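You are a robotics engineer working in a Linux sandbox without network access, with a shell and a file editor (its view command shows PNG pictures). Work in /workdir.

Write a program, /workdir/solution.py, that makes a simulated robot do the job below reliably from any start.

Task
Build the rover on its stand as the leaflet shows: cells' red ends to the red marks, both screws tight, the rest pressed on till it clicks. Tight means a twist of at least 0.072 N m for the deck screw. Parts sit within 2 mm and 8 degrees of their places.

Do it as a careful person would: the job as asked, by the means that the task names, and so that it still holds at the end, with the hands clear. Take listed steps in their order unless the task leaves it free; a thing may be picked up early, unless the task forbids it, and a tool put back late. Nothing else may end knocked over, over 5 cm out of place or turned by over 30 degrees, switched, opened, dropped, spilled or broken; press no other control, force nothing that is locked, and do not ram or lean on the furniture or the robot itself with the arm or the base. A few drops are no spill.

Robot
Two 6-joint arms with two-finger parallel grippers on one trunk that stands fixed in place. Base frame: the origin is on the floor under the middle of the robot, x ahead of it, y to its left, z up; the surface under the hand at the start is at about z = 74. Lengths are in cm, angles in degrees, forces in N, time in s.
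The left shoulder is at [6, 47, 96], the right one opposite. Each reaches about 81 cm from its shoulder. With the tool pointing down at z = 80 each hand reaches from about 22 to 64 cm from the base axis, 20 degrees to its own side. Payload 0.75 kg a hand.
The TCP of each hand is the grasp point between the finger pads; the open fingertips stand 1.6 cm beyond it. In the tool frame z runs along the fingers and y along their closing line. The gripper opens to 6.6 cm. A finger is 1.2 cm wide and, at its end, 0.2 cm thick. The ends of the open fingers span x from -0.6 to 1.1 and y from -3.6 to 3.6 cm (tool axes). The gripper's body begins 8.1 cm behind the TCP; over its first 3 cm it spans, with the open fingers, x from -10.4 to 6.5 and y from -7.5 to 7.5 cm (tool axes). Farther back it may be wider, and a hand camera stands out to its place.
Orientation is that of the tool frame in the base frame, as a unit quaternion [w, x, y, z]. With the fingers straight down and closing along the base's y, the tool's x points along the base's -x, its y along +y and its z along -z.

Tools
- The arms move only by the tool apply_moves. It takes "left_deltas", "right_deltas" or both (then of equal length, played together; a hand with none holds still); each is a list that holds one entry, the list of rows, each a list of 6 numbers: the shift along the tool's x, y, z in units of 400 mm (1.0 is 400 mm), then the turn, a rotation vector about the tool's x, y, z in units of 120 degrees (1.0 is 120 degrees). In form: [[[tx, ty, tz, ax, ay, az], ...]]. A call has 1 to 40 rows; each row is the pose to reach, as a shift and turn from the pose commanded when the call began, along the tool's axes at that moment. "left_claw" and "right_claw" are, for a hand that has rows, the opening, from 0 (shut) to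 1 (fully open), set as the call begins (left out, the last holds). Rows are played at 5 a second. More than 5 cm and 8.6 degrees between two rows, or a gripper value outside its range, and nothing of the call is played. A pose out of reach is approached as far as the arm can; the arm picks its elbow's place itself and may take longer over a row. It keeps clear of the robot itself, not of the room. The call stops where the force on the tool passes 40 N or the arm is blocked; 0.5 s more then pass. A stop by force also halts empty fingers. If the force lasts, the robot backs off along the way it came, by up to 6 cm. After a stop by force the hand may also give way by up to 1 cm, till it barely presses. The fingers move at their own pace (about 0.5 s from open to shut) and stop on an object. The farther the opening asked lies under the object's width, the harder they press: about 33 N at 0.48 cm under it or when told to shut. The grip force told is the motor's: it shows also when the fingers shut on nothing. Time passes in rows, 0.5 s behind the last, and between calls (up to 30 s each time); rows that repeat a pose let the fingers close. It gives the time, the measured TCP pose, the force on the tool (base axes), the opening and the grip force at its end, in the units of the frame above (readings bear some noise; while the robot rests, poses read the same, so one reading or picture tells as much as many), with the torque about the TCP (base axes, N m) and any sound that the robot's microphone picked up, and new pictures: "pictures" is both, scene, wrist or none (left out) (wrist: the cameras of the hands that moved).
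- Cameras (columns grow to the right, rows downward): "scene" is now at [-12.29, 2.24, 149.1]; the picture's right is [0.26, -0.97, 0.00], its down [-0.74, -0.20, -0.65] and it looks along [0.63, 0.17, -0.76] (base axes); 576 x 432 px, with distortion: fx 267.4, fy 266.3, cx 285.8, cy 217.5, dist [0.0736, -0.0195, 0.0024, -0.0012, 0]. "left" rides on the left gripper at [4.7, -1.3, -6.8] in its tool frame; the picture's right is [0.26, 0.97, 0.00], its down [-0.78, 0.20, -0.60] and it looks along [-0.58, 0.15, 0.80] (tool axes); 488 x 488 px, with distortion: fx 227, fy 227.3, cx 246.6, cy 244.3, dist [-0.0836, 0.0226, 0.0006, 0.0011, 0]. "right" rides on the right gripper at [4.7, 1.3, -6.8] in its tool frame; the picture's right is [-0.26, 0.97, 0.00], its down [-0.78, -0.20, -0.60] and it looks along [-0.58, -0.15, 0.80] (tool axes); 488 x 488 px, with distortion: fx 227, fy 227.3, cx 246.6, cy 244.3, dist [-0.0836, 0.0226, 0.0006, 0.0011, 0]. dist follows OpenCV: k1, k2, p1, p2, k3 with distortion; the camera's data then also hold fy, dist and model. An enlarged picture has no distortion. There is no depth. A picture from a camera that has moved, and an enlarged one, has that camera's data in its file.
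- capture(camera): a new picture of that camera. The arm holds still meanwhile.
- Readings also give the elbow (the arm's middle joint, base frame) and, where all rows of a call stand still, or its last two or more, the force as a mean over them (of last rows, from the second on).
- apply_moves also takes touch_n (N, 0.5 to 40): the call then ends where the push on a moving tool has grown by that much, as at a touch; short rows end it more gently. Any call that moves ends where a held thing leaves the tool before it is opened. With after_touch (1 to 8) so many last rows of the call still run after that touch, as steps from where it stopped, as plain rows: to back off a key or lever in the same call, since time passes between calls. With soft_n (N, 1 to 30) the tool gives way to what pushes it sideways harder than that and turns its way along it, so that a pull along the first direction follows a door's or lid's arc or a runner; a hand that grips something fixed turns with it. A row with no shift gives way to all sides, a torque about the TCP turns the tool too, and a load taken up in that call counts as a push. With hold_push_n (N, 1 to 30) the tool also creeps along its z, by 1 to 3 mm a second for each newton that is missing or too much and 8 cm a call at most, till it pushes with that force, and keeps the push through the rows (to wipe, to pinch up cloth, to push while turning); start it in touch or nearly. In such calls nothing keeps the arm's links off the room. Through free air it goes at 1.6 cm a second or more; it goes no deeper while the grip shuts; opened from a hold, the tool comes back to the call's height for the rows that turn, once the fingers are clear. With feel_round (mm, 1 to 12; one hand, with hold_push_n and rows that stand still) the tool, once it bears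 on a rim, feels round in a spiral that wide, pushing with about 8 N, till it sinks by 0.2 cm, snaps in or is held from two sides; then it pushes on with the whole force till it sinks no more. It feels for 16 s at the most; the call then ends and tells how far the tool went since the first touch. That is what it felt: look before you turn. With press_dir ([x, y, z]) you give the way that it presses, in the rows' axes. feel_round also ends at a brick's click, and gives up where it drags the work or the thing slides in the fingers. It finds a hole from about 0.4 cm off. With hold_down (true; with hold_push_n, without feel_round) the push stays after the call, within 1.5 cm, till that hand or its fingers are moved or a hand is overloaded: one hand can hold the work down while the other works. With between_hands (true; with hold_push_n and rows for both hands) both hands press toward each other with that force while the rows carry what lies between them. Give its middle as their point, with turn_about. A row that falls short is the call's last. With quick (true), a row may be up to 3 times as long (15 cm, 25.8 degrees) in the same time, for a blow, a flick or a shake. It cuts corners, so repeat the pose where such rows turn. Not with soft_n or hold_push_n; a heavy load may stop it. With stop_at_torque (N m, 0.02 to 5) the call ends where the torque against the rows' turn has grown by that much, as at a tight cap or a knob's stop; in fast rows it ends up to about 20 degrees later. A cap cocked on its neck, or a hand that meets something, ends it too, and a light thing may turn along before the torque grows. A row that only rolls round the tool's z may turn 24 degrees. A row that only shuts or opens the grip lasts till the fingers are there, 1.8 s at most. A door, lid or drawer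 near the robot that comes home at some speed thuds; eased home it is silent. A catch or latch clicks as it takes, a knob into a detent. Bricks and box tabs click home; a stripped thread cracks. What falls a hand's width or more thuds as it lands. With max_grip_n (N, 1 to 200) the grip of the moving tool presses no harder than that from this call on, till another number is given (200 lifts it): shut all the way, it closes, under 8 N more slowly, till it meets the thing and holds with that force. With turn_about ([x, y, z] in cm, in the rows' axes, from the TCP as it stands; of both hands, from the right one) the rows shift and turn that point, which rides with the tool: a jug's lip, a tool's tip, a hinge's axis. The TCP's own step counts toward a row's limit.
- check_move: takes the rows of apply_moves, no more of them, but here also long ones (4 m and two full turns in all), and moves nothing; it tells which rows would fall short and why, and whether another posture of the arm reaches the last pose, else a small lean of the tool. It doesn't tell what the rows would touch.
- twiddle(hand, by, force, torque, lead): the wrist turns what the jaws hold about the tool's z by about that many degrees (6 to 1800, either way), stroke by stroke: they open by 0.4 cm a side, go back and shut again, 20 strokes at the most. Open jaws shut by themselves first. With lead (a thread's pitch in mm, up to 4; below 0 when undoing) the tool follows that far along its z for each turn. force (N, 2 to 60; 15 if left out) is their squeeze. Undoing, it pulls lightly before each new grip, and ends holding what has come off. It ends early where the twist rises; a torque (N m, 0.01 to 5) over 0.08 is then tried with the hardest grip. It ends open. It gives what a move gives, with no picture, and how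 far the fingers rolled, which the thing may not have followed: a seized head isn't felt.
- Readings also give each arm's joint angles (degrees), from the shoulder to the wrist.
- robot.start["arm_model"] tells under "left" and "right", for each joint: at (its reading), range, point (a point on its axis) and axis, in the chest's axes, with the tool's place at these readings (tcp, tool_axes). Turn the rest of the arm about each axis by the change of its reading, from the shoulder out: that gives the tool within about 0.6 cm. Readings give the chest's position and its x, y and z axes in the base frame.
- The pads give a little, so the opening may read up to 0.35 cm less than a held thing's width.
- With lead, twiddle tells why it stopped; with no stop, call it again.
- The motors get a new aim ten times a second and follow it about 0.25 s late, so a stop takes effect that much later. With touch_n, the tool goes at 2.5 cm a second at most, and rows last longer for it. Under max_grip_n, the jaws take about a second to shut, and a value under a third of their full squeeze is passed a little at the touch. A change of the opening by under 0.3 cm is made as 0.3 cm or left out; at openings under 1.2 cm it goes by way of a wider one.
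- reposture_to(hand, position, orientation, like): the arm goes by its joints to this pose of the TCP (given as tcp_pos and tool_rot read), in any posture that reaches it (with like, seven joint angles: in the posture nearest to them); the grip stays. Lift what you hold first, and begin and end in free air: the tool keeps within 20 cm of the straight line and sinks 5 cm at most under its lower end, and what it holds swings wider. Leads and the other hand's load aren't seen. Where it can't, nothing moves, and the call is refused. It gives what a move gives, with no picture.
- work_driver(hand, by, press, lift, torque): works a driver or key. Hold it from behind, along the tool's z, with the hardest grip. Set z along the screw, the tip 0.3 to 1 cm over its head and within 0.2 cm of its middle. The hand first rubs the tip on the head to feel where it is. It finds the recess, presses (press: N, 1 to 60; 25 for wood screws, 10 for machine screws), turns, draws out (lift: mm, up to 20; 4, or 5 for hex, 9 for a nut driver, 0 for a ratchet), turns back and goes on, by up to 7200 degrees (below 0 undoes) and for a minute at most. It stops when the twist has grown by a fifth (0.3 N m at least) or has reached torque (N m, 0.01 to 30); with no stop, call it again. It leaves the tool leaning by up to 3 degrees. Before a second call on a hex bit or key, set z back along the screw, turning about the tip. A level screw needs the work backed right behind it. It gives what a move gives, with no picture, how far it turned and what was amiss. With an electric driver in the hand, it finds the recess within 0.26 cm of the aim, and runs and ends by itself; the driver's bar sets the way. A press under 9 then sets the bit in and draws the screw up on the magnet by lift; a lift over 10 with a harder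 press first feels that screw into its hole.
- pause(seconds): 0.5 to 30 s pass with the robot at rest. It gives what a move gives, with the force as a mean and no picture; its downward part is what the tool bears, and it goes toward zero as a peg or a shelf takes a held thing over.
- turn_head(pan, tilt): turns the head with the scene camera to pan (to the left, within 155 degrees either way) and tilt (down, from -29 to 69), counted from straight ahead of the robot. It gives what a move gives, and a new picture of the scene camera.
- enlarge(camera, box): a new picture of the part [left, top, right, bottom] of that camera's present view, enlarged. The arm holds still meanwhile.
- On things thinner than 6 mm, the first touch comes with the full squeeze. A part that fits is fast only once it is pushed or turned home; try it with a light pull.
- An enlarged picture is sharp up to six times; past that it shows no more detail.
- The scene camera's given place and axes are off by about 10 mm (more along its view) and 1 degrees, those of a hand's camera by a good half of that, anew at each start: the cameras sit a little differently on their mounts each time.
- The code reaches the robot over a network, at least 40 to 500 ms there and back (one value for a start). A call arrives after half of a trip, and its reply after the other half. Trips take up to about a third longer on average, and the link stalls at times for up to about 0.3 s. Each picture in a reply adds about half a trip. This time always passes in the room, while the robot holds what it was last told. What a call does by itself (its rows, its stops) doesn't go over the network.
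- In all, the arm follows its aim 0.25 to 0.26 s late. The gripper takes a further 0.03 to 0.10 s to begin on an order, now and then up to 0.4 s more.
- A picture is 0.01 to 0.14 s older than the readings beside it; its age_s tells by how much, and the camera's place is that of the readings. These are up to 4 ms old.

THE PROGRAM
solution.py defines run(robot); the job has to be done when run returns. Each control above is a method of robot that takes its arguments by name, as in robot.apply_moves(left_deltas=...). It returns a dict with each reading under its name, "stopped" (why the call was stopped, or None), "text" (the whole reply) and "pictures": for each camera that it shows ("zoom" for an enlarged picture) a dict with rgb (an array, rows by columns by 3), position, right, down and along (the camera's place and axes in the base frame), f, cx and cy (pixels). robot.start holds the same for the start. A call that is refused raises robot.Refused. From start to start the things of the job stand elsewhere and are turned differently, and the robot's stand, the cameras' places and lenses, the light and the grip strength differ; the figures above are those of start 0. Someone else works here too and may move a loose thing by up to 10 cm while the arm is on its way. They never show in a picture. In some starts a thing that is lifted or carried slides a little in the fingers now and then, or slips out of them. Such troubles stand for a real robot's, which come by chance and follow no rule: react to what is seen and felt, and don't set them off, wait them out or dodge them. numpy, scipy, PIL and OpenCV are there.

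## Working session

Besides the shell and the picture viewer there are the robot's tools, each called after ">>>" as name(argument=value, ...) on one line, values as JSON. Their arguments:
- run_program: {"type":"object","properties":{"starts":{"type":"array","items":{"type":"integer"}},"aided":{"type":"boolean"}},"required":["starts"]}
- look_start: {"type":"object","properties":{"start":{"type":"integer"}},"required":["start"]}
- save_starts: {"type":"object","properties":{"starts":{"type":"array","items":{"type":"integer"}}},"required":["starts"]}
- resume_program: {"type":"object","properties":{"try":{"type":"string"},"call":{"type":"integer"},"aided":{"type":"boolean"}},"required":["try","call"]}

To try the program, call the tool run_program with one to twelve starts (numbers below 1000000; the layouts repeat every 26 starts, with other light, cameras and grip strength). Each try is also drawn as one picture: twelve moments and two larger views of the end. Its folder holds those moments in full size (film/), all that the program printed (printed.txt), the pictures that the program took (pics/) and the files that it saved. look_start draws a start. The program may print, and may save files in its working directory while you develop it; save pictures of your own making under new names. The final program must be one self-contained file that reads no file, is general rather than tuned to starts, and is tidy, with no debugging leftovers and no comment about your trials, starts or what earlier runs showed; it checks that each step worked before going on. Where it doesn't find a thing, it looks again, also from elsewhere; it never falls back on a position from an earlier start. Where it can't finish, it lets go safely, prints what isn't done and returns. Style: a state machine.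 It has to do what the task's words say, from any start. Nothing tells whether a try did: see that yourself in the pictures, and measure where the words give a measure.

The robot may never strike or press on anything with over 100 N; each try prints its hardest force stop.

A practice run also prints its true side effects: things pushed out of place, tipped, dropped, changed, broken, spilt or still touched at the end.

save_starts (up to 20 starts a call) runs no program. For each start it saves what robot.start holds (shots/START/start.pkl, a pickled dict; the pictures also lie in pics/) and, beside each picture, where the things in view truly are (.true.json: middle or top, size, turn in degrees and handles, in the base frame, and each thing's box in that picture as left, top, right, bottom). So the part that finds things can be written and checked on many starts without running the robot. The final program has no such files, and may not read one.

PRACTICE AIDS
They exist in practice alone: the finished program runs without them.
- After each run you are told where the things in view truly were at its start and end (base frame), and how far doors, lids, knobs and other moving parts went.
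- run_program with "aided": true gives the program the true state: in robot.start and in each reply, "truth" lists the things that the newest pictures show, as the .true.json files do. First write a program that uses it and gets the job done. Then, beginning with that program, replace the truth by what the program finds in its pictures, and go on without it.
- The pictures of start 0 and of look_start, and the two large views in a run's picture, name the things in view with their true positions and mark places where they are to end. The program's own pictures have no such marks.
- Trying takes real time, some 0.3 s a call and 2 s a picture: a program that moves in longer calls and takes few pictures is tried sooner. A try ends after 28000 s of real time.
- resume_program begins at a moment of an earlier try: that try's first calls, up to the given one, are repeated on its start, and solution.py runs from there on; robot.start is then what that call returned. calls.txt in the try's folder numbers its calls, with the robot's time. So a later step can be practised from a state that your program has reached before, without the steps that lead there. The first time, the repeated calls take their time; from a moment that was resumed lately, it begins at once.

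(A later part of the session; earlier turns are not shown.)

```bash
cd /workdir && cat src/h_job.py
```

```text
# ---------------------------------------------------------------- the job

MEDIUM, CREEP = (1.2, 4.0), (0.3, 2.0)
PUSHES, MOST_FORCE = (8, 13, 16, 20, 24, 27), 35  # N
DRIVING_PUSHES = (4, 8, 12, 12, 12, 12, 15, 15, 15)
STIRS = (0.07, 0.13, 0.19)  # cm
PATIENCE = 10  # failures in a row


class Search:
    """Where, across its way, a fit may really be; every try that catches makes its surroundings less likely."""

    PLACES = np.array(list(itertools.product(np.linspace(-0.4, 0.4, 41), repeat=2)))

    def __init__(self, way, scale=1.0):
        self.across, self.scale = normals(way), scale
        self.chances = (1 + (self.PLACES ** 2).sum(1) / 0.16 ** 2) ** -2

    def best(self):
        return self.scale * self.PLACES[ndimage.gaussian_filter(self.chances.reshape(41, 41), 3).argmax()] @ self.across

    def missed(self, offset):
        self.chances *= 1 - 0.68 * np.exp(-((self.PLACES - self.across @ offset / self.scale) ** 2).sum(1) / 0.16 ** 2)


class Job:
    """A state machine: each state is a method that does one step, checks it, and gives the next state."""

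    def __init__(self, robot):
        self.robot, self.bench, self.todo = robot, Bench(robot), list(SEATS)
        self.arm, self.plan, self.failures, self.shunned = self.bench.arms[0], None, 0, []
        self.last_seen, self.sought, self.undone, self.grip_width = {}, [], [], 0
        self.slack_screws, self.mirages, self.placed, self.search = [], [], None, None
        self.watches, self.rounds, self.retries, self.hidden, self.tipped = 0, 0, 0, None, None

    def run(self, state=None):
        state = state or self.survey
        while state:
            try:
                state = state()
            except (Trouble, self.robot.Refused, ValueError, IndexError) as trouble:
                print(f"{state.__name__}: {trouble}")
                self.failures += 1
                state = self.recover if self.failures < PATIENCE + 3 else self.abandon if self.failures < PATIENCE + 5 else None
        self.undone += ["a screw is not tight"] * len(self.slack_screws)
        if self.bench.driver and self.bench.driver.perched:
            self.undone.append("the driver is not back in its holder")
        for line in self.undone + [f"the {seat.kind} is not fitted" for seat in self.todo]:
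            print("Not done:", line)

    def use(self, arm):
        """Makes an arm the one at work; the other is parked."""
        self.bench.park(arm.partner)
        self.arm = arm
        return arm

    def face(self, point, distances):
        """Brings the nearer hand's camera to bear on a point. Gives the arm, or None if neither can do that."""
        bench = self.bench
        for arm in sorted(bench.arms, key=lambda arm: norm(SHOULDER[arm.hand] - point) + 15 * arm.parked):
            if len(bench.viewpoints(arm, point, distances)):
                bench.go_and_face(self.use(arm), point, distances)
                return arm
        return None

    def lose(self, part):
        self.last_seen[part.kind] = part.centre
        self.bench.loose = [other for other in self.bench.loose if other is not part]

    def note_placed(self, part):
        part.pose, part.perched, self.placed = self.bench.rover @ self.todo[0].pose, True, part
        self.bench.loose.append(part)

    def survey(self):
        bench = self.bench
        for arm in bench.arms:
            bench.park(arm)
        self.robot.turn_head(pan=0, tilt=52)
        view = bench.overview()
        bench.find_station(view)
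        bench.survey(view)
        return self.calibrate

    def calibrate(self):
        """Each arm learns its errors from views of its fingers and of the chassis, then checks the parts on its side."""
        bench = self.bench
        for arm in bench.arms:
            self.use(arm)
            middle = bench.rover[:3, 3]
            sightings = sum(bench.see_fingers(arm, opening) for opening in (2.0, 3.5, FULL_OPENING))
            bench.go_and_face(arm, middle, (14, 18))
            if sightings < 3 and sightings + sum(bench.see_fingers(arm, opening) for opening in (1.0, 3.0, FULL_OPENING)) < 2:
                raise Trouble(f"the {arm.hand} hand's camera does not show the fingers")
            postures, visited = bench.viewpoints(arm, middle, (9, 13)), []
            for _ in range(10):
                if bench.see_rover(arm):
                    visited.append(arm.joints)
                if len(visited) == 6:
                    break
                apart = np.linalg.norm(postures[:, None] - np.array(visited + [arm.joints]), axis=2).min(1)
                best = (np.minimum(apart, 80) - 0.2 * np.linalg.norm(postures - arm.joints, axis=1)).argmax()
                bench.go(arm, postures[best])
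                postures = np.delete(postures, best, 0)
            if len(visited) < 3:
                raise Trouble(f"the {arm.hand} hand's camera does not show the chassis")
            self.inspect([part for part in bench.loose if (part.centre[1] > 0) == (arm.hand == "left")], arm)
            arm.trusted = arm.state.copy()
        bench.fixtures[:3], bench.calibrated = bench.body(), True
        return self.choose

    def inspect(self, parts, arm=None):
        """Takes a close look at parts, and strikes off those that aren't there."""
        bench, distances = self.bench, (10, 14, 18)
        while parts := [part for part in parts if not part.inspected and part in bench.loose]:
            part = min(parts, key=lambda part: norm(part.centre - self.arm.tips()[:3, 3]))
            if arm and len(bench.viewpoints(arm, part.centre, distances)):
                bench.go_and_face(arm, part.centre, distances)
            elif arm or not self.face(part.centre, distances):
                self.lose(part)
                continue
            for other in parts:
                x, y, z = apply(inv(self.arm.eye()), other.centre)
                if other is part or (np.hypot(x, y) < 0.7 * z and z < 24):
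                    bench.see_part(self.arm, other, 2.5)
            if not part.inspected:
                self.lose(part)

    def later_obstacles(self, part):
        """What will be on the bench when a part's turn comes."""
        bench, kinds = self.bench, [seat.kind for seat in self.todo]
        earlier = self.todo[:kinds.index(part.kind) + kinds.count(part.kind) - 1]
        gone = [other for other in bench.loose if other.kind in kinds[:kinds.index(part.kind)]]
        return bench.things(gone) + [Thing(seat.kind, bench.rover @ seat.pose) for seat in earlier]

    def choose(self):
        """Decides what comes next: to find a missing part, to shift one that will be hard to get at, or to fit one."""
        self.rounds += 1
        hopeless = self.failures >= PATIENCE or self.rounds > 4 * PATIENCE
        if self.arm.load is self.bench.driver:
            if hopeless or self.retries < 0:
                return self.return_driver
            return self.lay_driver if self.hidden else self.drive if self.slack_screws else self.return_driver
        if self.bench.doubted and not hopeless:
            return self.reseat
        if hopeless or not self.todo:
            return self.take_driver if self.bench.driver.perched and not hopeless else self.finish
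        if self.placed:
            return self.check
        bench, seat = self.bench, self.todo[0]
        if self.slack_screws and seat.kind != "screw" and self.failures < PATIENCE - 2:
            return self.take_driver
        self.inspect(bench.loose)
        for kind in (other.kind for other in self.todo):
            if bench.missing(kind) > 0 and (kind == seat.kind or kind not in self.sought):
                self.sought.append(kind)
                return self.hunt
        for part in bench.loose:
            if not part.vetted and part.shifts < 2 and part.kind in (other.kind for other in self.todo):
                cost = pick_cost(bench, part, self.later_obstacles(part))
                if cost > AWKWARD:
                    self.plan = shift_plan(bench, part)
                    if self.plan.cost + 2 < cost:
                        return self.pick
                part.vetted = True
        parts = [part for part in bench.loose if part.kind == seat.kind]
        parts = [part for part in parts if part.perched] or parts
        self.plan = best_plan(bench, parts, seat, self.shunned)
        if (self.plan.cost == np.inf or self.failures > 3) and hidden_by_driver(bench, parts[0]):
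            self.hidden, parts[0].vetted = parts[0], False
            return self.take_driver
        if self.plan.cost == np.inf:
            self.mirages += [parts[0].centre] * (self.failures % 3 > 0)
            self.lose(parts[0])
            raise Trouble(f"there is no way to bring the {seat.kind} to its place")
        return self.pick

    def hunt(self):
        """Looks for a missing part: in its seat, where it was last, from the head, and all over the table with the hands."""
        bench, kind = self.bench, self.sought[-1]

        def confirmed(candidates):
            for part in candidates:
                known = self.mirages + [other.centre for other in bench.loose if other.kind == kind]
                if any(norm(part.centre - place) < 1.5 for place in known):
                    continue
                bench.loose.append(part)
                self.inspect([part])
                if part in bench.loose:
                    return True
            return False

        def scan(place):
            arm = self.face(place, (14, 18))
            if not arm:
                return False
            view = arm.camera.look(arm.eye(), place[None], 11)
            return (confirmed(bench.candidates(view, kind, 2, RESTS[kind], 0.55, arm.fingers()))
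                    or confirmed(bench.perched_candidates(view, kind, arm.fingers())))

        def from_the_head():
            for arm in bench.arms:
                bench.park(arm)
            return confirmed(bench.candidates(bench.overview(), kind, 3, RESTS[kind], 0.5))

        last, home = self.last_seen.get(kind, apply(bench.rover, 15 * EY)), Thing(kind, bench.rover @ self.todo[0].pose)
        if (kind == self.todo[0].kind and norm(last - home.centre) < 4 and self.failures < PATIENCE // 2
                and self.face(home.centre, (9, 12)) and self.shows_in_place(home)):
            self.note_placed(home)
            return self.poke if self.todo[0].clicks else self.advance
        last = last * [1, 1, 0] + (TABLE_TOP + 2) * EZ
        grid = np.array(list(itertools.product(range(26, 72, 14), range(-63, 64, 14), [TABLE_TOP + 1])), float)
        grid = sorted(grid[bench.inside(grid) > -8], key=lambda place: norm(place - last))
        if scan(last) or from_the_head() or any(map(scan, grid)):
            self.sought = [other for other in self.sought if other != kind]
        elif kind == self.todo[0].kind:
            self.mirages = []
            raise Trouble(f"the {kind} is nowhere to be seen")
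        return self.choose

    def touch_table(self, tips, part):
        """Lowers the fingertips from near a pose onto the table, and learns their height from that.

        With that height changes the place at which the line of sight to a part meets the table."""
        arm, sight = self.arm, part.centre - self.arm.eye()[:3, 3]
        down = shift(0, 0, -over_table(tips, arm.opening)) @ tips
        arm.slide(shift(0, 0, -0.15) @ down, CREEP, free=False)
        arm.push(down, 0 * EZ, -3 * EZ, np.zeros(3), 2)
        note('  touch', over_table(arm.tips(), arm.opening).round(2))
        before = arm.tips()
        arm.touches(lambda state: arm.tips(None, state), np.zeros(3), -EZ, over_table(before, arm.opening))
        change = (arm.tips() - before)[:3, 3]
        part.pose = shift(*change - sight * change[2] / min(sight[2], -0.2 * norm(sight))) @ part.pose

    def pick(self):
        bench, plan, arm, part = self.bench, self.plan, self.use(self.plan.arm), self.plan.part
        tips = part.pose @ plan.pick
        self.shunned.append(plan.grasp)
        bench.go(arm, arm.solve(backed(tips, way_in(tips))), plan.opening)
        part.inspected = False
        for share in (0.35, 0):
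            if not bench.see_part(arm, part, 0.8) and not part.inspected:
                raise Trouble(f"the {part.kind} is not where it was")
            tips = part.pose @ plan.pick
            if gaps(bench.fitted, *hand_spheres(tips, plan.opening)).min() < -0.25:
                raise Trouble(f"the rover is in the way of the hand that reaches for the {part.kind}")
            arm.slide(backed(tips, share * way_in(tips)), MEDIUM if share else SLOW)
        if norm((tips - arm.tips())[:3, 3]) > 0.9:
            raise Trouble(f"the hand can't get at the {part.kind}")
        arm.settle(tips, (0.1, 1))
        arm.relax()
        slippery = part.kind == "screw" or (part.kind in ROUND and not plan.width)
        for _ in range(3 if slippery and over_table(tips, arm.opening) < 0.4 else 0):
            self.touch_table(tips, part)
            bench.see_part(arm, part, 0.5)
            tips = part.pose @ plan.pick
            note('  off', (tips - arm.tips())[:3, 3])
            if abs((tips - arm.tips())[:2, 3] @ unit(tips[:2, 0])) < 0.15:
                break
            arm.slide(shift(0, 0, 0.4) @ arm.tips())
            arm.settle(shift(0, 0, 0.15) @ tips)
        part.inspected = False
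        arm.grip(firmly=bool(plan.width))
        if part.perched and arm.opening < 0.1:
            self.mirages.append(part.centre)
            self.lose(part)
        if not (-0.4 < arm.opening - plan.width < 0.15 if plan.width else arm.opening > 0.15):
            raise Trouble(f"the grip on the {part.kind} is {arm.opening} cm wide, which doesn't fit")
        self.shunned.pop()
        arm.carry(part, shift(*(inv(arm.tips()) @ tips)[:3, 3] * [1, 0, 1]) @ inv(plan.grasp))
        self.grip_width, self.retries = arm.opening, 1
        bench.loose.remove(part)
        seat = self.todo[0]
        if part.kind == seat.kind and norm(part.centre - apply(bench.rover @ seat.pose, part.shape.centre)) < 1.2:
            arm.slide(backed(arm.tips(), bench.rover[:3, :3] @ seat.way * (seat.stroke + 0.3)), CREEP, free=False)
        arm.slide(shift(0, 0, 2.5) @ arm.tips(), (0.8, 3))
        return self.carry if plan.width else self.set_down

    def sees_load(self):
        """Finds how the part sits in the fingers, where it may have slid. False if that doesn't show."""
        return any(self.bench.see_load(self.arm, doubts) for doubts in (GRIP_DOUBTS, SLID_DOUBTS))

    def see_load(self):
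        if not self.sees_load():
            raise Trouble(f"the {self.arm.load.kind} can't be made out in the fingers")

    def carry(self):
        """Brings the part over its goal; if the way it is held doesn't allow for that goal, another is planned."""
        bench, arm, seat = self.bench, self.arm, self.todo[0]

        def lead_in():
            return bench.rover[:3, :3] @ seat.way * (seat.stroke + 1.5) if self.plan.direct else -2.5 * EZ
< truncated lines 294-532 >
...hull) - apply(goal, part.shape.hull), axis=1)
        if part.kind != "screw" and not self.todo[0].clicks:
            return moved_by.max() < 0.42
        return moved_by.mean() < 0.3 or path_lengths(np.array([goal, fit.pose]), 0.45, max(8, 14 / part.shape.radius))[0] < 1

    def check(self):
        """Looks whether the part that was put in is in its place; if that doesn't show, looks again from elsewhere."""
        part = self.placed
        if norm(self.arm.tips()[:3, 3] - part.centre) > 11 or not self.shows_in_place(part):
            self.ease_off()
            if not self.face(part.centre, (9, 12)) or not self.shows_in_place(part):
                self.placed, part.inspected = None, False
                raise Trouble(f"the {part.kind} is not in its place")
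        return self.poke if self.todo[0].clicks else self.advance

    def press_home(self, seat):
        """Presses on a part that is in its seat with shut fingertips. True if it clicks."""
        bench, way = self.bench, self.bench.rover[:3, :3] @ seat.way
        for spot in seat.pokes:
            self.ease_off()
            spot = apply(bench.rover @ seat.pose, np.array(spot))
            arm, tips = poking_pose(bench, seat, spot)
            if arm:
                bench.go(self.use(arm), arm.solve(backed(tips, 2 * way)), seat.span)
                if seat.tips_rover:
                    self.steady(tips, spot, seat.burden)
                arm.heard = ""
                self.land(arm, backed(tips, 0.15 * way) if seat.span else tips, way)
                if seat.span:
                    arm.settle(backed(tips, 0.15 * way), (0.045, 0.5))
                    arm.set_opening(0)
                self.poking = tips
                self.press(seat, tips, apply(inv(tips), spot))
                arm.relax()
                arm.set_opening(seat.span)
                arm.slide(backed(tips, 2.5 * way), MEDIUM)
                if "snap" in arm.heard:
                    return True
        return False

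    def poke(self):
        """Presses the part home; if it won't click, it is taken out and put in anew."""
        seat = self.todo[0]
        if not self.press_home(seat):
            if self.failures < PATIENCE // 2:
                self.shunned.append(self.plan.grasp)
                self.placed.inspected, self.placed = False, None
                raise Trouble(f"the {seat.kind} has not clicked")
            self.undone.append(f"the {seat.kind} has not clicked")
        return self.advance

    def mend(self):
        """Presses the nearest part home again, as something has popped out of its catch."""
        fitted = [seat for seat in SEATS if seat.clicks and seat not in self.todo]
        seat = min(fitted, key=lambda seat: norm((seat.pose - self.todo[0].pose)[:3, 3]), default=None)
        if seat and not self.press_home(seat):
            self.undone.append(f"the {seat.kind} may have come loose")
        return self.check

    def advance(self):
        seat = self.todo.pop(0)
        self.bench.loose.remove(self.placed)
        self.bench.add_to_rover(Thing(seat.kind, self.bench.rover @ seat.pose))
        self.slack_screws += self.bench.fitted[-1:] if seat.kind == "screw" else []
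        self.failures, self.rounds, self.shunned, self.placed = 0, 0, [], None
        self.arm.trusted = self.arm.state.copy()
        self.ease_off()
        return self.choose

    def take_driver(self):
        """Takes the driver out of its holder, or from where it was laid."""
        bench, driver = self.bench, self.bench.driver
        arm = self.face(driver.centre, (16, 20))
        if not arm or not bench.see_part(arm, driver, 2.5):
            raise Trouble("the driver is not where it was")
        bench.see_part(arm, bench.holder, 1.0)
        arm, grasp = driver_grasp(bench, [screw.pose[:3, 3] for screw in self.slack_screws], self.hidden)
        tips = driver.pose @ grasp
        bench.go(self.use(arm), arm.solve(backed(tips, 2 * way_in(tips))), FULL_OPENING)
        for share in (1, 0):
            if not bench.see_part(arm, driver, 1.0):
                raise Trouble("the driver is not where it was")
            bench.see_part(arm, bench.holder, 1.0)
            tips = driver.pose @ grasp
            arm.slide(backed(tips, share * way_in(tips)), MEDIUM)
        arm.settle(tips, (0.1, 1))
        arm.relax()
        arm.set_opening(0)
        if abs(arm.opening - DRIVER_WIDTH) > 0.4:
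            raise Trouble(f"the grip on the driver is {arm.opening} cm wide, which doesn't fit")
        arm.carry(driver, inv(grasp))
        arm.weight, self.grip_width, self.retries = DRIVER_WEIGHT, arm.opening, 2
        bench.fixtures.remove(driver)
        bench.driver_home = bench.driver_home if driver.perched else driver.pose
        arm.slide(shift(0, 0, DRIVER_LIFT) @ arm.tips(), (0.8, 3))
        return self.choose

    def lay_driver(self):
        """Lays the driver on the table for the time being, as it keeps the hands from a part where it stands."""
        bench, arm, driver = self.bench, self.arm, self.bench.driver
        goal, cost = laying_pose(bench, arm, inv(arm.held()), *berths(bench, self.hidden))
        if cost == np.inf:
            raise Trouble("there is no place to lay the driver")
        bench.go(arm, arm.solve(shift(0, 0, 3) @ goal @ inv(arm.held())))
        self.see_driver()
        arm.slide(shift(0, 0, -0.1) @ goal @ inv(arm.held()), CREEP, free=False)
        driver.pose, driver.perched, arm.weight, self.hidden = goal, True, 0.0, None
        self.release(FULL_OPENING)
        bench.fixtures.append(driver)
        bench.see_part(arm, driver, 1.5)
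        return self.choose

    def see_driver(self):
        """Finds how the driver sits in the fingers."""
        self.see_load()
        self.arm.carry(self.arm.load, self.arm.held(), GRIP_DOUBTS)
        self.bench.see_bit(self.arm)

    def draw_bit(self, rise):
        """Draws the bit up out of a screw's head; while it is wedged there, wriggles it under a light pull."""
        arm, start = self.arm, self.arm.tips()
        arm.relax()
        for radius in 2 * STIRS:
            arm.stir(shift(0, 0, 0.2) @ start, arm.held()[:3, 3], radius * normals(EZ), 8 * radius * EZ, 5 * EZ)
            note('  draw', radius, (arm.tips() - start)[:3, 3], arm.force)
            if (arm.tips() - start)[2, 3] > 0.3:
                break
        arm.slide(shift(0, 0, rise) @ start, free=False)
        note('  drawn', rise, (arm.tips() - start)[:3, 3], arm.force)

    def drive(self):
        """Sets the bit in a screw's head and presses, which starts the driver, till its clutch clicks."""
        bench, arm, screw = self.bench, self.arm, self.slack_screws[0]
        head = apply(screw.pose, 0.41 * EZ)
        self.see_driver()
        goal, cost = driving_pose(bench, arm, inv(arm.held()), head, arm.joints)
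        if cost == np.inf:
            self.retries = 0
            raise Trouble("the driver, as it is held, can't be brought to the screw")

        def tips(height):
            return shift(*aside + height * EZ) @ goal @ inv(arm.held())

        def height():
            return (arm.tips() @ arm.held())[2, 3] - head[2]

        aside = bench.random.normal(0, 0.04 * self.failures, 3) * [1, 1, 0]
        bench.go(arm, arm.solve(tips(1.3)))
        arm.shaken(bench.rover[:3, 3])
        bench.see_rover(arm)
        self.see_driver()
        arm.settle(tips(1.0), (0.15, 0.7))
        self.watch_load(np.array([head, head + 3 * EZ]))
        self.steady(tips(-0.9), head, -13 * EZ)
        arm.settle(tips(0.35), (0.05, 0.5))
        arm.heard = ""
        try:
            arm.slide(tips(-0.6 if screw.driven else -0.2), CREEP, free=False)
            for before, force in zip((0,) + DRIVING_PUSHES, DRIVING_PUSHES):
                clicked = "click" in arm.heard
                arm.push(tips(np.clip(height(), -1.0, 0)), -before * EZ, -force * EZ, arm.held()[:3, 3])
                report(self, force, goal)
                if clicked:
                    break
        finally:
            screw.driven |= height() < -0.5
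            if "click" in arm.heard and height() < -0.1:
                screw.pose = shift(0, 0, -SCREW_RISE) @ screw.pose
                self.slack_screws.remove(screw)
                self.failures, self.retries = 0, 2
        self.draw_bit(1.3 - height())
        self.ease_off()
        if screw in self.slack_screws:
            raise Trouble("the driver has not tightened the screw")
        return self.choose

    def return_driver(self):
        """Stands the driver back in its holder."""
        bench, arm, driver, holder = self.bench, self.arm, self.bench.driver, self.bench.holder
        depth = holder.shape.high[2] - IN_HOLDER[2, 3]

        def look():
            self.see_driver()
            bench.see_part(arm, holder, 1.0)
            goal[:3, 3] = (holder.pose @ IN_HOLDER)[:3, 3]

        goal = bench.driver_home.copy()
        self.see_driver()
        bench.go(arm, arm.solve(shift(0, 0, depth + 1.5) @ goal @ inv(arm.held())))
        look()
        if next(self.lower(goal, -EZ, depth, look, Search(-EZ, 2.5), 10), None) is None:
            raise Trouble("the driver does not go into its holder")
        driver.pose, driver.perched, arm.weight, self.hidden = goal, False, 0.0, None
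        self.release(FULL_OPENING)
        bench.fixtures.append(driver)
        if not bench.see_part(arm, driver, 1.0):
            self.undone.append("the driver does not seem to stand in its holder")
        return self.choose

    def recover(self):
        """Gets the arms into a known state, clear of things."""
        bench, arm = self.bench, self.arm
        for some in bench.arms:
            if some is arm or not some.in_step:
                with contextlib.suppress(self.robot.Refused):
                    some.renew_aim()
        if arm.load and arm.opening < max(self.grip_width - 0.6, 0.12):
            arm.load.pose = arm.tips() @ arm.held()
            self.lose(arm.load)
            arm.carry(None)
        if arm.load is bench.driver and norm((arm.tips() @ arm.held() - bench.rover)[:3, 3]) < 9:
            self.draw_bit(2.2)
        elif arm.load and bench.room(arm, arm.joints) < 0.5:
            arm.slide(shift(0, 0, 2) @ arm.tips())
        elif not arm.load and bench.fitted and bench.room(arm, arm.joints) < 1.5:
            self.release(PICK_SLACK)
        self.ease_off()
        if bench.doubted and arm.load and self.retries > 0 and self.failures < PATIENCE:
            return self.reseat
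        self.retries -= 1
        if arm.load and arm.load is not bench.driver:
            if self.plan.width and self.retries >= 0 and self.failures < PATIENCE:
                return self.carry
            self.shunned.append(inv(arm.held()))
            self.plan = Shift(bench, arm.load, arm)
            if self.plan.cost < np.inf:
                return self.set_down
            raise Trouble(f"there is no place to put the {arm.load.kind} down")
        return self.choose if bench.calibrated or self.failures >= PATIENCE else self.survey

    def reseat(self):
        """Takes a good look at the rover. If it has come to ride on the fence of its stand, both hands are freed for it."""
        bench, loaded, middle = self.bench, self.arm.load, self.bench.rover[:3, 3]
        for arm in bench.arms:
            arm.state[:GRIP[0]] = arm.trusted[:GRIP[0]]
            arm.shaken(middle, 2.4)
        if loaded:
            bench.go(self.arm, self.arm.solve(shift(0, 0, 5) @ self.arm.tips()))
            self.retries = 0
        arm = self.arm.partner if loaded else self.use(min(bench.arms, key=lambda arm: norm(SHOULDER[arm.hand] - middle)))
        for distance in (14, 10, 18):
            bench.go_and_face(arm, middle, (distance,), arm.joints + bench.random.normal(0, 10 * abs(distance - 14), 6))
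            view = arm.camera.look(arm.eye(), apply(bench.rover, bench.built.hull), 3)
            fit = bench.find_rover(arm, view, 3.0)
            note('  found', fit and (fit.score, fit.share, log6(inv(bench.rover) @ fit.pose)))
            if fit and fit.share > 0.35:
                break
        else:
            raise Trouble("the rover can't be made out")
        if bench.seated(fit):
            bench.doubted, self.retries = False, 1
            bench.see_rover(arm, view)
        self.tipped = fit.pose
        return self.drag if bench.doubted and not loaded else self.recover

    def drag(self):
        """Sets a fingertip on the rover, and drags it off the fence: home, and a little downhill."""
        bench, homes = self.bench, holding_spots(self.bench)
        slope, spots = self.tipped[:3, 2] * [1, 1, 0], apply(self.tipped @ inv(bench.rover), homes)
        ways = (homes - spots) * [1, 1, 0] + 0.35 * slope / max(norm(slope), 0.025)
        lopsided = abs(apply(inv(bench.rover), homes)[:, 0]) * abs(slope @ bench.rover[:3, 1])
        _, arm, tips, best = pressing_pose(bench.arms, homes, 0.3 * (spots.mean(0) - spots) @ unit(slope) + 10 * lopsided
                                           - 3 * np.linalg.norm(ways, axis=1), -EZ, bench.things())
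        if not arm:
            raise Trouble("there is no way to set the rover straight")
        tips, way = shift(*spots[best] - homes[best]) @ tips, unit(ways[best])
        bench.go(self.use(arm), arm.solve(backed(tips, -3 * EZ)), 0)
        arm.settle(backed(tips, -0.8 * EZ), (0.1, 1))
        arm.slide(tips, CREEP, free=False)
        arm.push(tips, 0 * EZ, -7 * EZ, np.zeros(3))
        goal = shift(*ways[best]) @ arm.tips()
        for pull in (3, 6, 9, 12):
            if (goal - arm.tips())[:3, 3] @ way < 0.1 or arm.tips()[2, 3] < homes[best, 2] - 0.4:
                break
            arm.slide(goal, CREEP, free=False, yields=arm.yielding(arm.joints, pull * way - 7 * EZ))
            note('  drag', (arm.tips() - tips)[:3, 3], ways[best], apply(inv(bench.rover), tips[:3, 3]))
        arm.relax()
        arm.slide(shift(0, 0, 3) @ arm.tips(), MEDIUM)
        self.rounds += 3
        return self.choose

    def finish(self):
        """Makes sure that the rover sits straight on its stand, and takes the hands away."""
        bench = self.bench
        if self.failures < PATIENCE and self.face(bench.rover[:3, 3], (16, 20)):
            self.look_at_rover(self.arm, apply(bench.rover, bench.built.hull))
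        for arm in bench.arms:
            bench.park(arm)

    def abandon(self):
        """The last resort: lowers the load onto whatever lies below it, and lets go."""
        arm = self.arm
        if arm.load:
            arm.renew_aim()
            below = np.array([shift(0, 0, -drop) @ arm.tips() for drop in np.arange(0, 50, 0.2)])
            joints = arm.solve(below)
            free = (joint_margin(joints) > 0) & (self.bench.room(arm, np.nan_to_num(joints)) > 0)
            arm.slide(below[free.argmin()], MEDIUM, free=False)
            self.release(FULL_OPENING)
        return self.finish


def run(robot):
    Job(robot).run()
```

```bash
cd /workdir && sed -n 290,535p src/h_job.py
```

```text
        bench, arm, seat = self.bench, self.arm, self.todo[0]

        def lead_in():
            return bench.rover[:3, :3] @ seat.way * (seat.stroke + 1.5) if self.plan.direct else -2.5 * EZ

        self.sees_load()
        self.watches, self.search = 0, Search(bench.rover[:3, :3] @ seat.way)
        for _ in range(3):
            tips = self.plan.goal @ inv(arm.held())
            if hand_costs(arm, tips, arm.opening + RELEASE_SLACK, bench.things(), lead_in(), HELD_GIVE, RELEASE_SLACK) == np.inf:
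                self.shunned.append(self.plan.grasp)
                self.plan = best_plan(bench, [arm.load], seat, self.shunned)
                if self.plan.cost == np.inf:
                    raise Trouble(f"the {seat.kind}, as it is held, can't be brought anywhere")
            if not self.plan.direct:
                return self.set_down
            before = arm.held()
            bench.go(arm, arm.solve(backed(self.plan.goal @ inv(before), lead_in())))
            if not self.sees_load():
                return self.watch
            if path_lengths(np.array([before, arm.held()]), 0.3, 4)[0] < 1:
                return self.insert
        raise Trouble(f"the {seat.kind} does not stay put in the fingers")

    def release(self, slack):
        """Opens the fingers a little and draws the hand back."""
        arm = self.arm
        arm.relax()
        if arm.shut and arm.opening > 0.2:
            arm.set_opening(arm.opening + slack + 0.1)
        arm.carry(None)
        tips = arm.tips()
        arm.slide(backed(tips, way_in(tips)), MEDIUM)

    def set_down(self):
        """Puts the part down on the table."""
        bench, arm, part, plan = self.bench, self.arm, self.arm.load, self.plan
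        bench.go(arm, arm.solve(shift(0, 0, 2.5) @ plan.goal @ inv(arm.held())))
        if plan.width:
            self.sees_load()
        arm.slide(shift(0, 0, -0.05) @ plan.goal @ inv(arm.held()), free=False)
        note('  down', (arm.tips() @ arm.held() - plan.goal)[2, 3].round(2))
        if (arm.tips() @ arm.held() - plan.goal)[2, 3] > 0.6 and self.failures < PATIENCE // 2:
            bench.add_lump(shift(*apply(plan.goal, part.shape.centre)), 3, 3)
            self.retries = 0
            raise Trouble(f"something lies where the {part.kind} was to be put")
        part.pose = laid(part.kind, arm.tips() @ arm.held())
        part.perched, part.vetted, part.shifts = False, bool(plan.width), part.shifts + (not plan.width)
        bench.loose.append(part)
        self.release(PICK_SLACK)
        bench.see_part(arm, part, 1.5)
        return self.choose

    def look_at_rover(self, arm, points):
        """Finds the rover anew, which may have slid on its stand, in a close view of some points. Gives the view."""
        bench, view = self.bench, arm.camera.look(arm.eye(), points, 2.5)
        arm.shaken(bench.rover[:3, 3])
        if not bench.see_rover(arm, view) and not bench.see_rover(arm):
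            bench.doubted = True
            raise Trouble("the rover doesn't show where it should be")
        view.eye = arm.eye()
        return view

    def land(self, arm, tips, way):
        """Sets shut fingertips on the rover, from a little way off."""
        self.look_at_rover(arm, apply(self.bench.rover, self.bench.built.hull))
        arm.settle(backed(tips, 0.8 * way), (0.1, 1))
        arm.slide(tips, CREEP, free=False)

    def steady(self, tips, place, force):
        """Has the other hand hold the rover down, which would tip on its stand when pressed at a place. True if it does."""
        bench, arm, helper = self.bench, self.arm, self.arm.partner
        _, hold, firmness = holding_pose(bench, arm, [arm.tips(), tips], arm.opening + RELEASE_SLACK, place, force)
        note('  hold', round(firmness), firmness and apply(inv(bench.rover), hold[:3, 3]), firmness and round(angle_between(hold[:3, 2], -EZ)))
        if hold is None or self.failures >= 6:
            return False
        bench.go(helper, helper.solve(backed(hold, -2 * EZ)), 0)
        self.land(helper, hold, -EZ)
        helper.bear_down(hold, firmness)
        return True

    def lift_off(self):
        """Lifts the hand that held the rover down."""
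        helper = self.arm.partner
        if not helper.parked and self.bench.room(helper, helper.joints) < 1:
            helper.relax()
            helper.slide(shift(0, 0, 2) @ helper.tips(), MEDIUM)

    def ease_off(self):
        self.lift_off()
        self.bench.park(self.arm.partner)

    def press(self, seat, tips, point, play=np.inf):
        """Pushes harder and harder on a point of the fingertips' frame, and rocks the part, till there is a sound.

        The push leans against any drift to the side. False if a light one leaves the point short by more than some play."""
        arm, rover = self.arm, self.bench.rover[:3, :3]
        way, pivot, start = rover @ seat.way, apply(tips, point), apply(arm.tips(), point)
        force = PUSHES[0] * rover @ seat.thrust
        arm.push(tips, 0 * force, force, point)
        report(self, PUSHES[0])
        if "snap" not in arm.heard and (pivot - apply(arm.tips(), point)) @ way > play:
            return False
        felt = 0
        for size in PUSHES[1:]:
            size = size if felt < MOST_FORCE - 5 else force @ way
            for rock in [0 * EZ] + (seat.rocks(size) + [0 * EZ] if size > PUSHES[1] else []):
                drift, felt = apply(arm.tips(), point) - start, max(felt, norm(arm.force))
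                if "snap" in arm.heard or "pop" in arm.heard or norm(drift) > 0.7 or felt > MOST_FORCE:
                    return True
                before, force = force, size * rover @ seat.thrust - np.clip(20 * (drift - way * (drift @ way)), -4, 4)
                arm.push(nudged(tips, pivot, np.r_[0, 0, 0, rover @ rock]), before, force, point, 2 if rock.any() else 4)
                if "snap" in arm.heard or not rock.any(): report(self, size)
            felt = max(felt, norm(arm.force))
        return True

    def lower(self, goal, way, stroke, look, search, tries):
        """Lowers the load along a way into a fit. Where it catches, stirs it round; then lifts it, looks and tries again.

        Yields the pose meant for the fingertips whenever the load seems to have gone in."""
        arm, kind = self.arm, self.arm.load.kind
        middle = arm.load.shape.bounds.mean((0, 1)) * (kind != "driver")

        def tips(short):
            return shift(*aside - way * short) @ goal @ inv(arm.held())

        def carried(state):
            return arm.tips(None, state) @ arm.held(state)

        def offset():
            return apply(carried(arm.state), middle) - apply(goal, middle)

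        def gap():
            return -offset() @ way * ("snap" not in arm.heard)

        def advance(short):
            arm.slide(tips(short), CREEP, free=False)
            if not short and kind not in ("screw", "cell"):
                arm.push(tips(0), way * 0, way * 3, apply(arm.held(), middle), 2)
            for _ in range(2):
                if kind == "cell" and abs((offset() - aside) @ goal[:3, 0]) > 0.06:
                    arm.slide(tips(short), CREEP, free=False)
            report(self, round(short, 2), goal)

        stages = [(stroke - past, stroke - past + lag) for past, lag in ((0.45, 0.25), (1.2, 0.5)) if stroke > past + 0.1]
        stages.append((0, max(0.25, 0.12 * stroke)))
        for _ in range(tries):
            aside, stirs = search.best(), [] if kind in ("screw", "driver") else list(STIRS)
            search.missed(aside)
            arm.slide(tips(stroke + 0.35))
            look()
            arm.settle(tips(stroke + 0.3), (0.045, 0.5))
            report(self, f'aim {(100 * self.bench.rover[:3, :3].T @ aside).round().astype(int)}', goal)
            for short, caught in stages:
                advance(short)
                while (before := gap()) > caught and stirs:
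                    radius = stirs.pop(0)
                    arm.stir(tips(before), apply(arm.held(), middle), radius * normals(way), 10 * radius * way, 3 * way)
                    report(self, f'stir{radius}', goal)
                    if gap() < before - 0.15:
                        aside = offset() - way * (offset() @ way)
                        advance(short)
                if gap() > caught:
                    break
            else:
                yield tips(0)
            left = gap()
            arm.relax()
            if abs(left - stroke) < 0.3:
                arm.touches(carried, middle, way, left - stroke)
            arm.slide(shift(*way * (gap() - stroke - 0.4)) @ arm.tips())

    def insert(self):
        """Brings the part into its seat, presses it home if it is one that clicks, and lets go."""
        bench, arm, part, seat, goal = self.bench, self.arm, self.arm.load, self.todo[0], self.plan.goal
        look = functools.partial(self.look_at_rover, arm, apply(goal, part.shape.hull))
        self.look_at_rover(arm, apply(bench.rover, bench.built.hull))
        firm = not seat.tips_rover or self.steady(goal @ inv(arm.held()), apply(goal, seat.spot), seat.burden)
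        arm.heard = ""
        for tips in self.lower(goal, bench.rover[:3, :3] @ seat.way, seat.stroke, look, self.search, 2 + self.watches):
            if seat.span or not (seat.clicks and firm) or self.press(seat, tips, apply(arm.held(), seat.spot), 0.2):
                break
        else:
            if self.watches < 2:
                return self.watch
            self.retries = 0
            raise Trouble(f"the {part.kind} does not go into its place")
        self.note_placed(part)
        self.release(RELEASE_SLACK)
        if arm.heard.rfind("snap") > arm.heard.rfind("pop"):
            return self.advance
        return self.mend if "pop" in arm.heard and "snap" not in arm.heard else self.check

    def watch_load(self, points):
        """Has the other hand's camera look at some points of the load from two sides. Gives from how many it saw them."""
        bench, arm, helper, middle = self.bench, self.arm, self.arm.partner, points.mean(0)
        self.lift_off()
        postures = bench.viewpoints(helper, middle, (5, 8, 11), (20, 40, 55, 70))
        sights, seen_from = unit((helper.tips(postures) @ helper.mount)[:, :3, 3] - middle), []
        in_the_way = gaps(obstacles(arm, arm.joints)[:1] + bench.fitted, middle + np.arange(2, 14.0)[:, None, None] * sights)
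        costs = 3 * abs(sights[:, 2] - 0.5) + 2 * ramp(0.3 - in_the_way).sum(0) + 0.3 * bench.random.random(len(postures))
        for _ in range(min(4, len(postures))):
            alike = sum(abs(unit(sights[:, :2]) @ side) for side in seen_from)
            best = (costs + 2 * alike + np.linalg.norm(postures - helper.joints, axis=1) / 300).argmin()
            costs += np.exp(-np.linalg.norm(sights - sights[best], axis=1) / 0.2)
            bench.go(helper, postures[best])
            view = helper.camera.look(helper.eye(), points, 3)
            helper.shaken(bench.rover[:3, 3])
            if bench.see_rover(helper) and bench.see_rover(helper, view):
                view.eye = helper.eye()
                before = arm.tips() @ arm.held()
                seen_from += [unit(sights[best, :2])] if bench.watch_load(arm, view) else []
                note('  watch', len(seen_from), (step_to(before, arm.tips() @ arm.held(), apply(inv(before), middle)).reshape(2, 3) @ bench.rover[:3, :3]).ravel(), sights[best] @ bench.rover[:3, :3])
            if len(seen_from) == 2:
                break
        return len(seen_from)

    def watch(self):
        """Finds with the other hand's camera where the part really is: its own sees poorly how far off it is."""
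        bench, arm, seat, goal = self.bench, self.arm, self.todo[0], self.plan.goal
        self.watches += 1
        arm.slide(backed(goal @ inv(arm.held()), bench.rover[:3, :3] @ seat.way * (seat.stroke + 0.6)))
        self.look_at_rover(arm, apply(goal, arm.load.shape.hull))
        seen = self.sees_load()
        arm.carry(arm.load, arm.held(), WATCH_DOUBTS if seen else np.maximum(WATCH_DOUBTS, SLID_DOUBTS))
        if self.watch_load(apply(arm.tips() @ arm.held(), arm.load.shape.hull)):
            self.search = Search(bench.rover[:3, :3] @ seat.way)
        elif not seen:
            raise Trouble(f"the {seat.kind} can't be made out in the fingers")
        self.ease_off()
        return self.insert

    def shows_in_place(self, part):
        """Whether the camera of the hand at work shows a part at the next seat."""
        bench, goal = self.bench, self.bench.rover @ self.todo[0].pose
        view = self.look_at_rover(self.arm, apply(goal, part.shape.hull))
        fit = locate(view, part.shape, [goal], 0.7, (0.15, 0.15, 0.15, 3, 3, 3),
                     bench.hiding(self.arm) + drawn(bench.things([part])))
        note('  check', fit and (round(fit.score, 2), log6(inv(goal) @ fit.pose)))
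        if not fit or fit.score < 0.45:
            return False
        found = untwisted(part.kind, fit.pose, goal)
        moved_by = np.linalg.norm(apply(found, part.shape.hull) - apply(goal, part.shape.hull), axis=1)
        if part.kind != "screw" and not self.todo[0].clicks:
            return moved_by.max() < 0.42
        return moved_by.mean() < 0.3 or path_lengths(np.array([goal, fit.pose]), 0.45, max(8, 14 / part.shape.radius))[0] < 1
```

>>> resume_program(try="069_start104", call=511)

```text
start 104: the program ran to its end; ended at 2296 s after 545 calls; force stops 0; side effects: none; picture: runs/070_start104/film.png
truly, at the start (base frame, cm): gear motor middle [32.2, 27.4, 75.1], turned -171.0 degrees; gear motor middle [39.6, 2.3, 75.1], turned 159.0 degrees; battery cell middle [41.0, 26.0, 74.9], turned -168.0 degrees; battery cell middle [50.4, 44.7, 74.9], turned 89.0 degrees; rover deck middle [43.3, -8.3, 76.0], turned -85.0 degrees; motor clip middle [28.3, 0.4, 74.6], turned 22.0 degrees; motor clip middle [51.9, 8.1, 74.6], turned -146.0 degrees; front bumper middle [44.9, 46.8, 74.8], turned -106.0 degrees; deck screw middle [22.5, -2.2, 74.3], turned -131.0 degrees; deck screw middle [28.7, -6.8, 74.3], turned -122.0 degrees; rover controller middle [44.0, 36.2, 74.8], turned -58.0 degrees; motor shield middle [61.7, 41.8, 74.9], turned -172.0 degrees; sonar sensor middle [51.5, 15.6, 74.7], turned 140.0 degrees; lamp dome middle [52.3, -22.1, 74.6], turned 103.0 degrees; lamp dome middle [56.0, -12.6, 74.6], turned 141.0 degrees; rover antenna middle [36.9, 51.7, 74.8], turned -56.0 degrees
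truly, at the end (base frame, cm): gear motor middle [41.5, 18.2, 77.9], turned 179.0 degrees; gear motor middle [41.3, 9.6, 77.9], turned 179.0 degrees; battery cell middle [33.3, 14.0, 77.7], turned -91.0 degrees; battery cell middle [36.4, 13.9, 77.7], turned 89.0 degrees; rover deck middle [37.7, 13.9, 80.8], turned -91.0 degrees; motor clip middle [39.6, 10.3, 78.2], turned 89.0 degrees; motor clip middle [39.7, 17.5, 78.2], turned 89.0 degrees; front bumper middle [30.6, 14.0, 77.6], turned -91.0 degrees; deck screw middle [44.1, 12.8, 80.3], turned -63.0 degrees; rover controller middle [38.3, 13.9, 81.6], turned -91.0 degrees; motor shield middle [38.0, 13.9, 82.7], turned -91.0 degrees; sonar sensor middle [32.4, 14.0, 82.4], turned -90.0 degrees; lamp dome middle [34.3, 16.0, 81.8], turned 113.0 degrees; lamp dome middle [34.3, 12.0, 81.8], turned -37.0 degrees; rover antenna middle [42.5, 13.9, 83.8], turned 39.0 degrees; rover wheel middle [43.3, 7.6, 77.8], turned 0.0 degrees
insert: there is no free way for the right arm
```

>>> resume_program(try="069_start120", call=936)

```text
start 120: the program ran to its end; ended at 2937 s after 128 calls; force stops 0; side effects: none; picture: runs/071_start120/film.png
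truly, at the start (base frame, cm): gear motor middle [40.2, 24.3, 75.1], turned -149.0 degrees; gear motor middle [29.8, 8.9, 75.1], turned 172.0 degrees; battery cell middle [29.2, 42.5, 74.9], turned 74.0 degrees; battery cell middle [56.4, 21.7, 74.9], turned 130.0 degrees; rover deck middle [37.7, -15.5, 76.0], turned -177.0 degrees; motor clip middle [28.9, 30.6, 74.6], turned 67.0 degrees; motor clip middle [30.6, 22.0, 74.6], turned -162.0 degrees; front bumper middle [49.7, 43.8, 74.8], turned -120.0 degrees; deck screw middle [29.9, 1.6, 74.4], turned -142.0 degrees; deck screw middle [37.2, 2.6, 74.4], turned -144.0 degrees; rover controller middle [37.7, 47.5, 74.8], turned -26.0 degrees; motor shield middle [69.1, 40.0, 74.9], turned -150.0 degrees; sonar sensor middle [58.6, 34.0, 74.7], turned 11.0 degrees; lamp dome middle [31.5, -4.6, 74.6], turned -121.0 degrees; lamp dome middle [66.3, -16.2, 74.6], turned 71.0 degrees; rover antenna middle [59.4, 47.4, 74.8], turned -135.0 degrees
truly, at the end (base frame, cm): gear motor middle [46.5, 18.3, 77.9], turned 180.0 degrees; gear motor middle [46.4, 9.7, 77.9], turned 180.0 degrees; battery cell middle [41.4, 14.1, 77.7], turned 89.0 degrees; battery cell middle [38.3, 14.0, 77.7], turned -90.0 degrees; rover deck middle [42.7, 14.0, 80.8], turned -90.0 degrees; motor clip middle [44.6, 10.4, 78.2], turned 90.0 degrees; motor clip middle [44.7, 17.6, 78.2], turned 90.0 degrees; front bumper middle [35.6, 14.1, 77.6], turned -90.0 degrees; deck screw middle [49.1, 12.9, 80.3], turned -26.0 degrees; deck screw middle [36.2, 15.9, 80.4], turned -164.0 degrees; rover controller middle [43.3, 14.0, 81.6], turned -90.0 degrees; motor shield middle [43.0, 14.0, 82.7], turned -91.0 degrees; sonar sensor middle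 [37.4, 14.0, 82.4], turned -90.0 degrees; lamp dome middle [39.3, 16.0, 81.8], turned 80.0 degrees; lamp dome middle [39.3, 12.0, 81.8], turned -69.0 degrees; rover antenna middle [47.5, 14.0, 83.8], turned 43.0 degrees
insert: the rover doesn't show where it should be
```

```bash
cd /workdir && for r in 070_start104 071_start120; do echo == $r; grep -v "^   #\|CK call\| R \| P " runs/$r/notes.txt | head -60 | cut -c1-200; done; cat dev/end.py; python3 dev/end.py 069
```

```text
== 070_start104
resumed /workdir/runs/069_start104/ck_1132.5.pkl 1132.5 [array([0.01, 0.  , 0.01]), array([-0.03,  0.02,  0.03])]
choose t0 w389 screw
hunt t0 w389 screw
  check (np.float64(0.75), array([-0.  , -0.  , -0.06,  0.4 , -1.52, -0.5 ]))
choose t1142 w394 screw
pick t1142 w397 screw right cost 7.2 direct True screw tilt 11>70 w0.9 at [28. -6. 74.]
  touch -0.12
  off [-0.07 -0.02  0.14]
carry t1178 w409 screw
insert t1189 w417 screw
  hold 17 [-3.97 -3.64  0.32] 40
watch t1238 w455 screw
  watch 1 [ 0.09 -0.02  0.09 -0.9  -3.85  0.04] [-0.86  0.18  0.48]
  watch 2 [ 0.05 -0.03 -0.05 -0.35  1.9  -0.09] [-0.24 -0.83  0.5 ]
insert t1268 w476 screw
  hold 17 [-3.97 -3.64  0.32] 40
check t1307 w507 screw
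  check (np.float64(0.71), array([-0.05,  0.02, -0.07, -0.17, -0.49, -1.71]))
choose t1317 w512 controller
take_driver t1317 w512 controller
choose t1353 w530 controller
drive t1353 w530 controller
  watch 1 [ 0.01  0.02 -0.04  0.03  0.03 -0.03] [-0.63  0.59  0.5 ]
  watch 2 [ 0.01 -0.01  0.   -0.02 -0.02  0.07] [-0.61 -0.6   0.51]
  hold 16 [-3.97 -0.74  0.32] 40
   > 648 apply_moves heard: click
  draw 0.07 [0.1  0.2  1.61] [ 1.7 12.1 -8.2]
  drawn 2.208298584393506 [-0.04  0.03  2.07] [ 0.4  3.5 -9. ]
choose t1435 w587 controller
drive t1435 w587 controller
  watch 1 [-0.02  0.03  0.01  0.04  0.05  0.03] [-0.82 -0.3   0.48]
  watch 2 [ 0.    0.    0.01  0.03  0.01 -0.05] [ 0.21 -0.9   0.39]
  hold 22 [-3.97 -3.64  0.32] 40
   > 686 apply_moves heard: click
  draw 0.07 [-0.02 -0.    0.11] [  4.7   9.  -14.4]
  draw 0.13 [0.13 0.25 1.66] [ 6.9 14.5 -8.6]
  drawn 2.1678008135693316 [-0.12  0.32  1.75] [-1.  -5.5 -5.1]
choose t1535 w656 controller
return_driver t1535 w656 controller
choose t1593 w688 controller
pick t1593 w688 controller left cost 0.0 direct True controller tilt 0>0 w3.8 at [42. 37. 75.]
carry t1622 w698 controller
insert t1628 w701 controller
   > 764 apply_moves heard: snap
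choose t1652 w716 shield
pick t1652 w716 shield left cost 0.0 direct True shield tilt 0>0 w3.4 at [60. 43. 75.]
carry t1678 w725 shield
insert t1693 w733 shield
   > 794 apply_moves heard: snap
choose t1716 w746 sonar
pick t1716 w747 sonar left cost 9.9 direct True sonar tilt 30>60 w4.5 at [50. 17. 75.]
carry t1735 w754 sonar
insert t1746 w760 sonar
   > 822 apply_moves heard: snap
choose t1769 w775 antenna
pick t1769 w775 antenna left cost 5.1 direct True antenna tilt 41>50 w1.57 at [35. 53. 75.]
carry t1792 w784 antenna
insert t1800 w789 antenna
  hold 22 [ 3.97 -3.76  0.32] 40
   > 864 apply_moves heard: snap
== 071_start120
resumed /workdir/runs/069_start120/ck_2488.4.pkl 2489.1 [array([-0.01,  0.01,  0.  ]), array([ 0.01,  0.  , -0.01])]
choose t0 w1037 wheel
pick t0 w1058 wheel right cost 3.6 direct True wheel tilt 32>33 w5.2 at [39.  1. 76.]
carry t2566 w1078 wheel
insert t2572 w1081 wheel
  hold 17 [-0.  -2.9  4. ] 0
  !! Trouble("the rover doesn't show where it should be")
recover t2584 w1098 wheel
reseat t2600 w1104 wheel
  found (np.float64(0.7833698628075955), np.float64(0.9163568773234201), array([ 1.63,  0.19,  0.38,  1.51, -2.03, -5.57]))
recover t2607 w1111 wheel
set_down t2616 w1114 wheel
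  down -0.06
choose t2642 w1125 wheel
reseat t2642 w1125 wheel
  found (np.float64(0.7799651293983247), np.float64(0.9191176470588235), array([ 1.65,  0.21,  0.39,  1.55, -2.07, -5.53]))
drag t2658 w1132 wheel
  drag [-0.36  1.81 -0.19] [-0.22  1.71  0.  ] [1.42 0.28 7.19]
choose t2687 w1144 wheel
reseat t2687 w1144 wheel
  found (np.float64(0.7890706703445454), np.float64(0.9183246073298429), array([ 0.23, -0.02,  0.24,  1.47, -1.61, -3.61]))
drag t2690 w1148 wheel
  drag [-0.11  0.39 -0.08] [-0.04  0.32  0.  ] [0.05 0.06 7.05]
choose t2718 w1160 wheel
reseat t2718 w1160 wheel
  found (np.float64(0.8156843733908352), np.float64(0.9578754578754579), array([ 0.22, -0.  ,  0.29,  1.57, -1.57, -3.38]))
drag t2720 w1164 wheel
  drag [-0.11  0.44 -0.11] [-0.05  0.3   0.  ] [0.05 0.06 7.09]
choose t2749 w1175 wheel
reseat t2749 w1175 wheel
  found (np.float64(0.7994036177877809), np.float64(0.9175365344467641), array([ 0.15, -0.02,  0.24,  1.6 , -1.24, -2.97]))
drag t2752 w1180 wheel
  drag [-0.23  0.49 -0.08] [-0.06  0.23  0.  ] [0.01 0.04 7.05]
choose t2775 w1191 wheel
reseat t2775 w1191 wheel
  found (np.float64(0.7948143830761344), np.float64(0.9228329809725159), array([ 0.18, -0.02,  0.26,  1.59, -1.27, -2.81]))
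drag t2777 w1195 wheel
  drag [-0.18  0.41 -0.1 ] [-0.06  0.27  0.  ] [0.04 0.04 7.06]
choose t2806 w1208 wheel
reseat t2806 w1208 wheel
  found (np.float64(0.8332217158237833), np.float64(0.9185336048879837), array([ 0.15, -0.04,  0.28,  1.67, -1.27, -2.61]))
drag t2808 w1212 wheel
  drag [-0.06  0.48 -0.19] [-0.04  0.23  0.  ] [0.01 0.02 7.08]
choose t2832 w1222 wheel
reseat t2832 w1222 wheel
  found (np.float64(0.8270347426777599), np.float64(0.9244897959183673), array([ 0.17, -0.05,  0.22,  0.33, -1.92, -2.26]))
drag t2834 w1226 wheel
  drag [-0.1   0.3  -0.11] [0.03 0.3  0.  ] [-0.05  0.16  7.02]
choose t2859 w1237 wheel
reseat t2859 w1237 wheel
  found (np.float64(0.8201887152485753), np.float64(0.9523364485981308), array([ 0.11, -0.01,  0.22,  0.35, -1.81, -1.74]))
drag t2862 w1241 wheel
  drag [-0.16  0.29 -0.11] [-0.01  0.25  0.  ] [-0.09  0.2   7.02]
choose t2892 w1253 wheel
reseat t2892 w1253 wheel
  found (np.float64(0.8102377160955956), np.float64(0.9213011542497377), array([ 0.06, -0.04,  0.2 ,  0.28, -1.88, -1.34]))
drag t2895 w1257 wheel
  drag [-0.12  0.38 -0.26] [0.02 0.19 0.  ] [-0.16  0.18  6.99]
choose t2918 w1266 wheel
reseat t2918 w1266 wheel
import sys,glob,cv2,numpy as np,re
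ims=[]
for run in sorted(glob.glob(f'/workdir/runs/{sys.argv[1]}_start*')):
    fs=sorted(glob.glob(run+'/pics/*.png')+glob.glob(run+'/pics/*.jpg'),key=lambda f:int(re.findall(r'/(\d+)_[a-z]+\.',f)[-1]))
    if fs: ims.append(cv2.putText(cv2.resize(cv2.imread(fs[-1]),(490,490)),run.split('/')[-1],(5,480),0,.7,(0,0,255),2))
cv2.imwrite('/workdir/v/a.png',np.hstack(ims))
```

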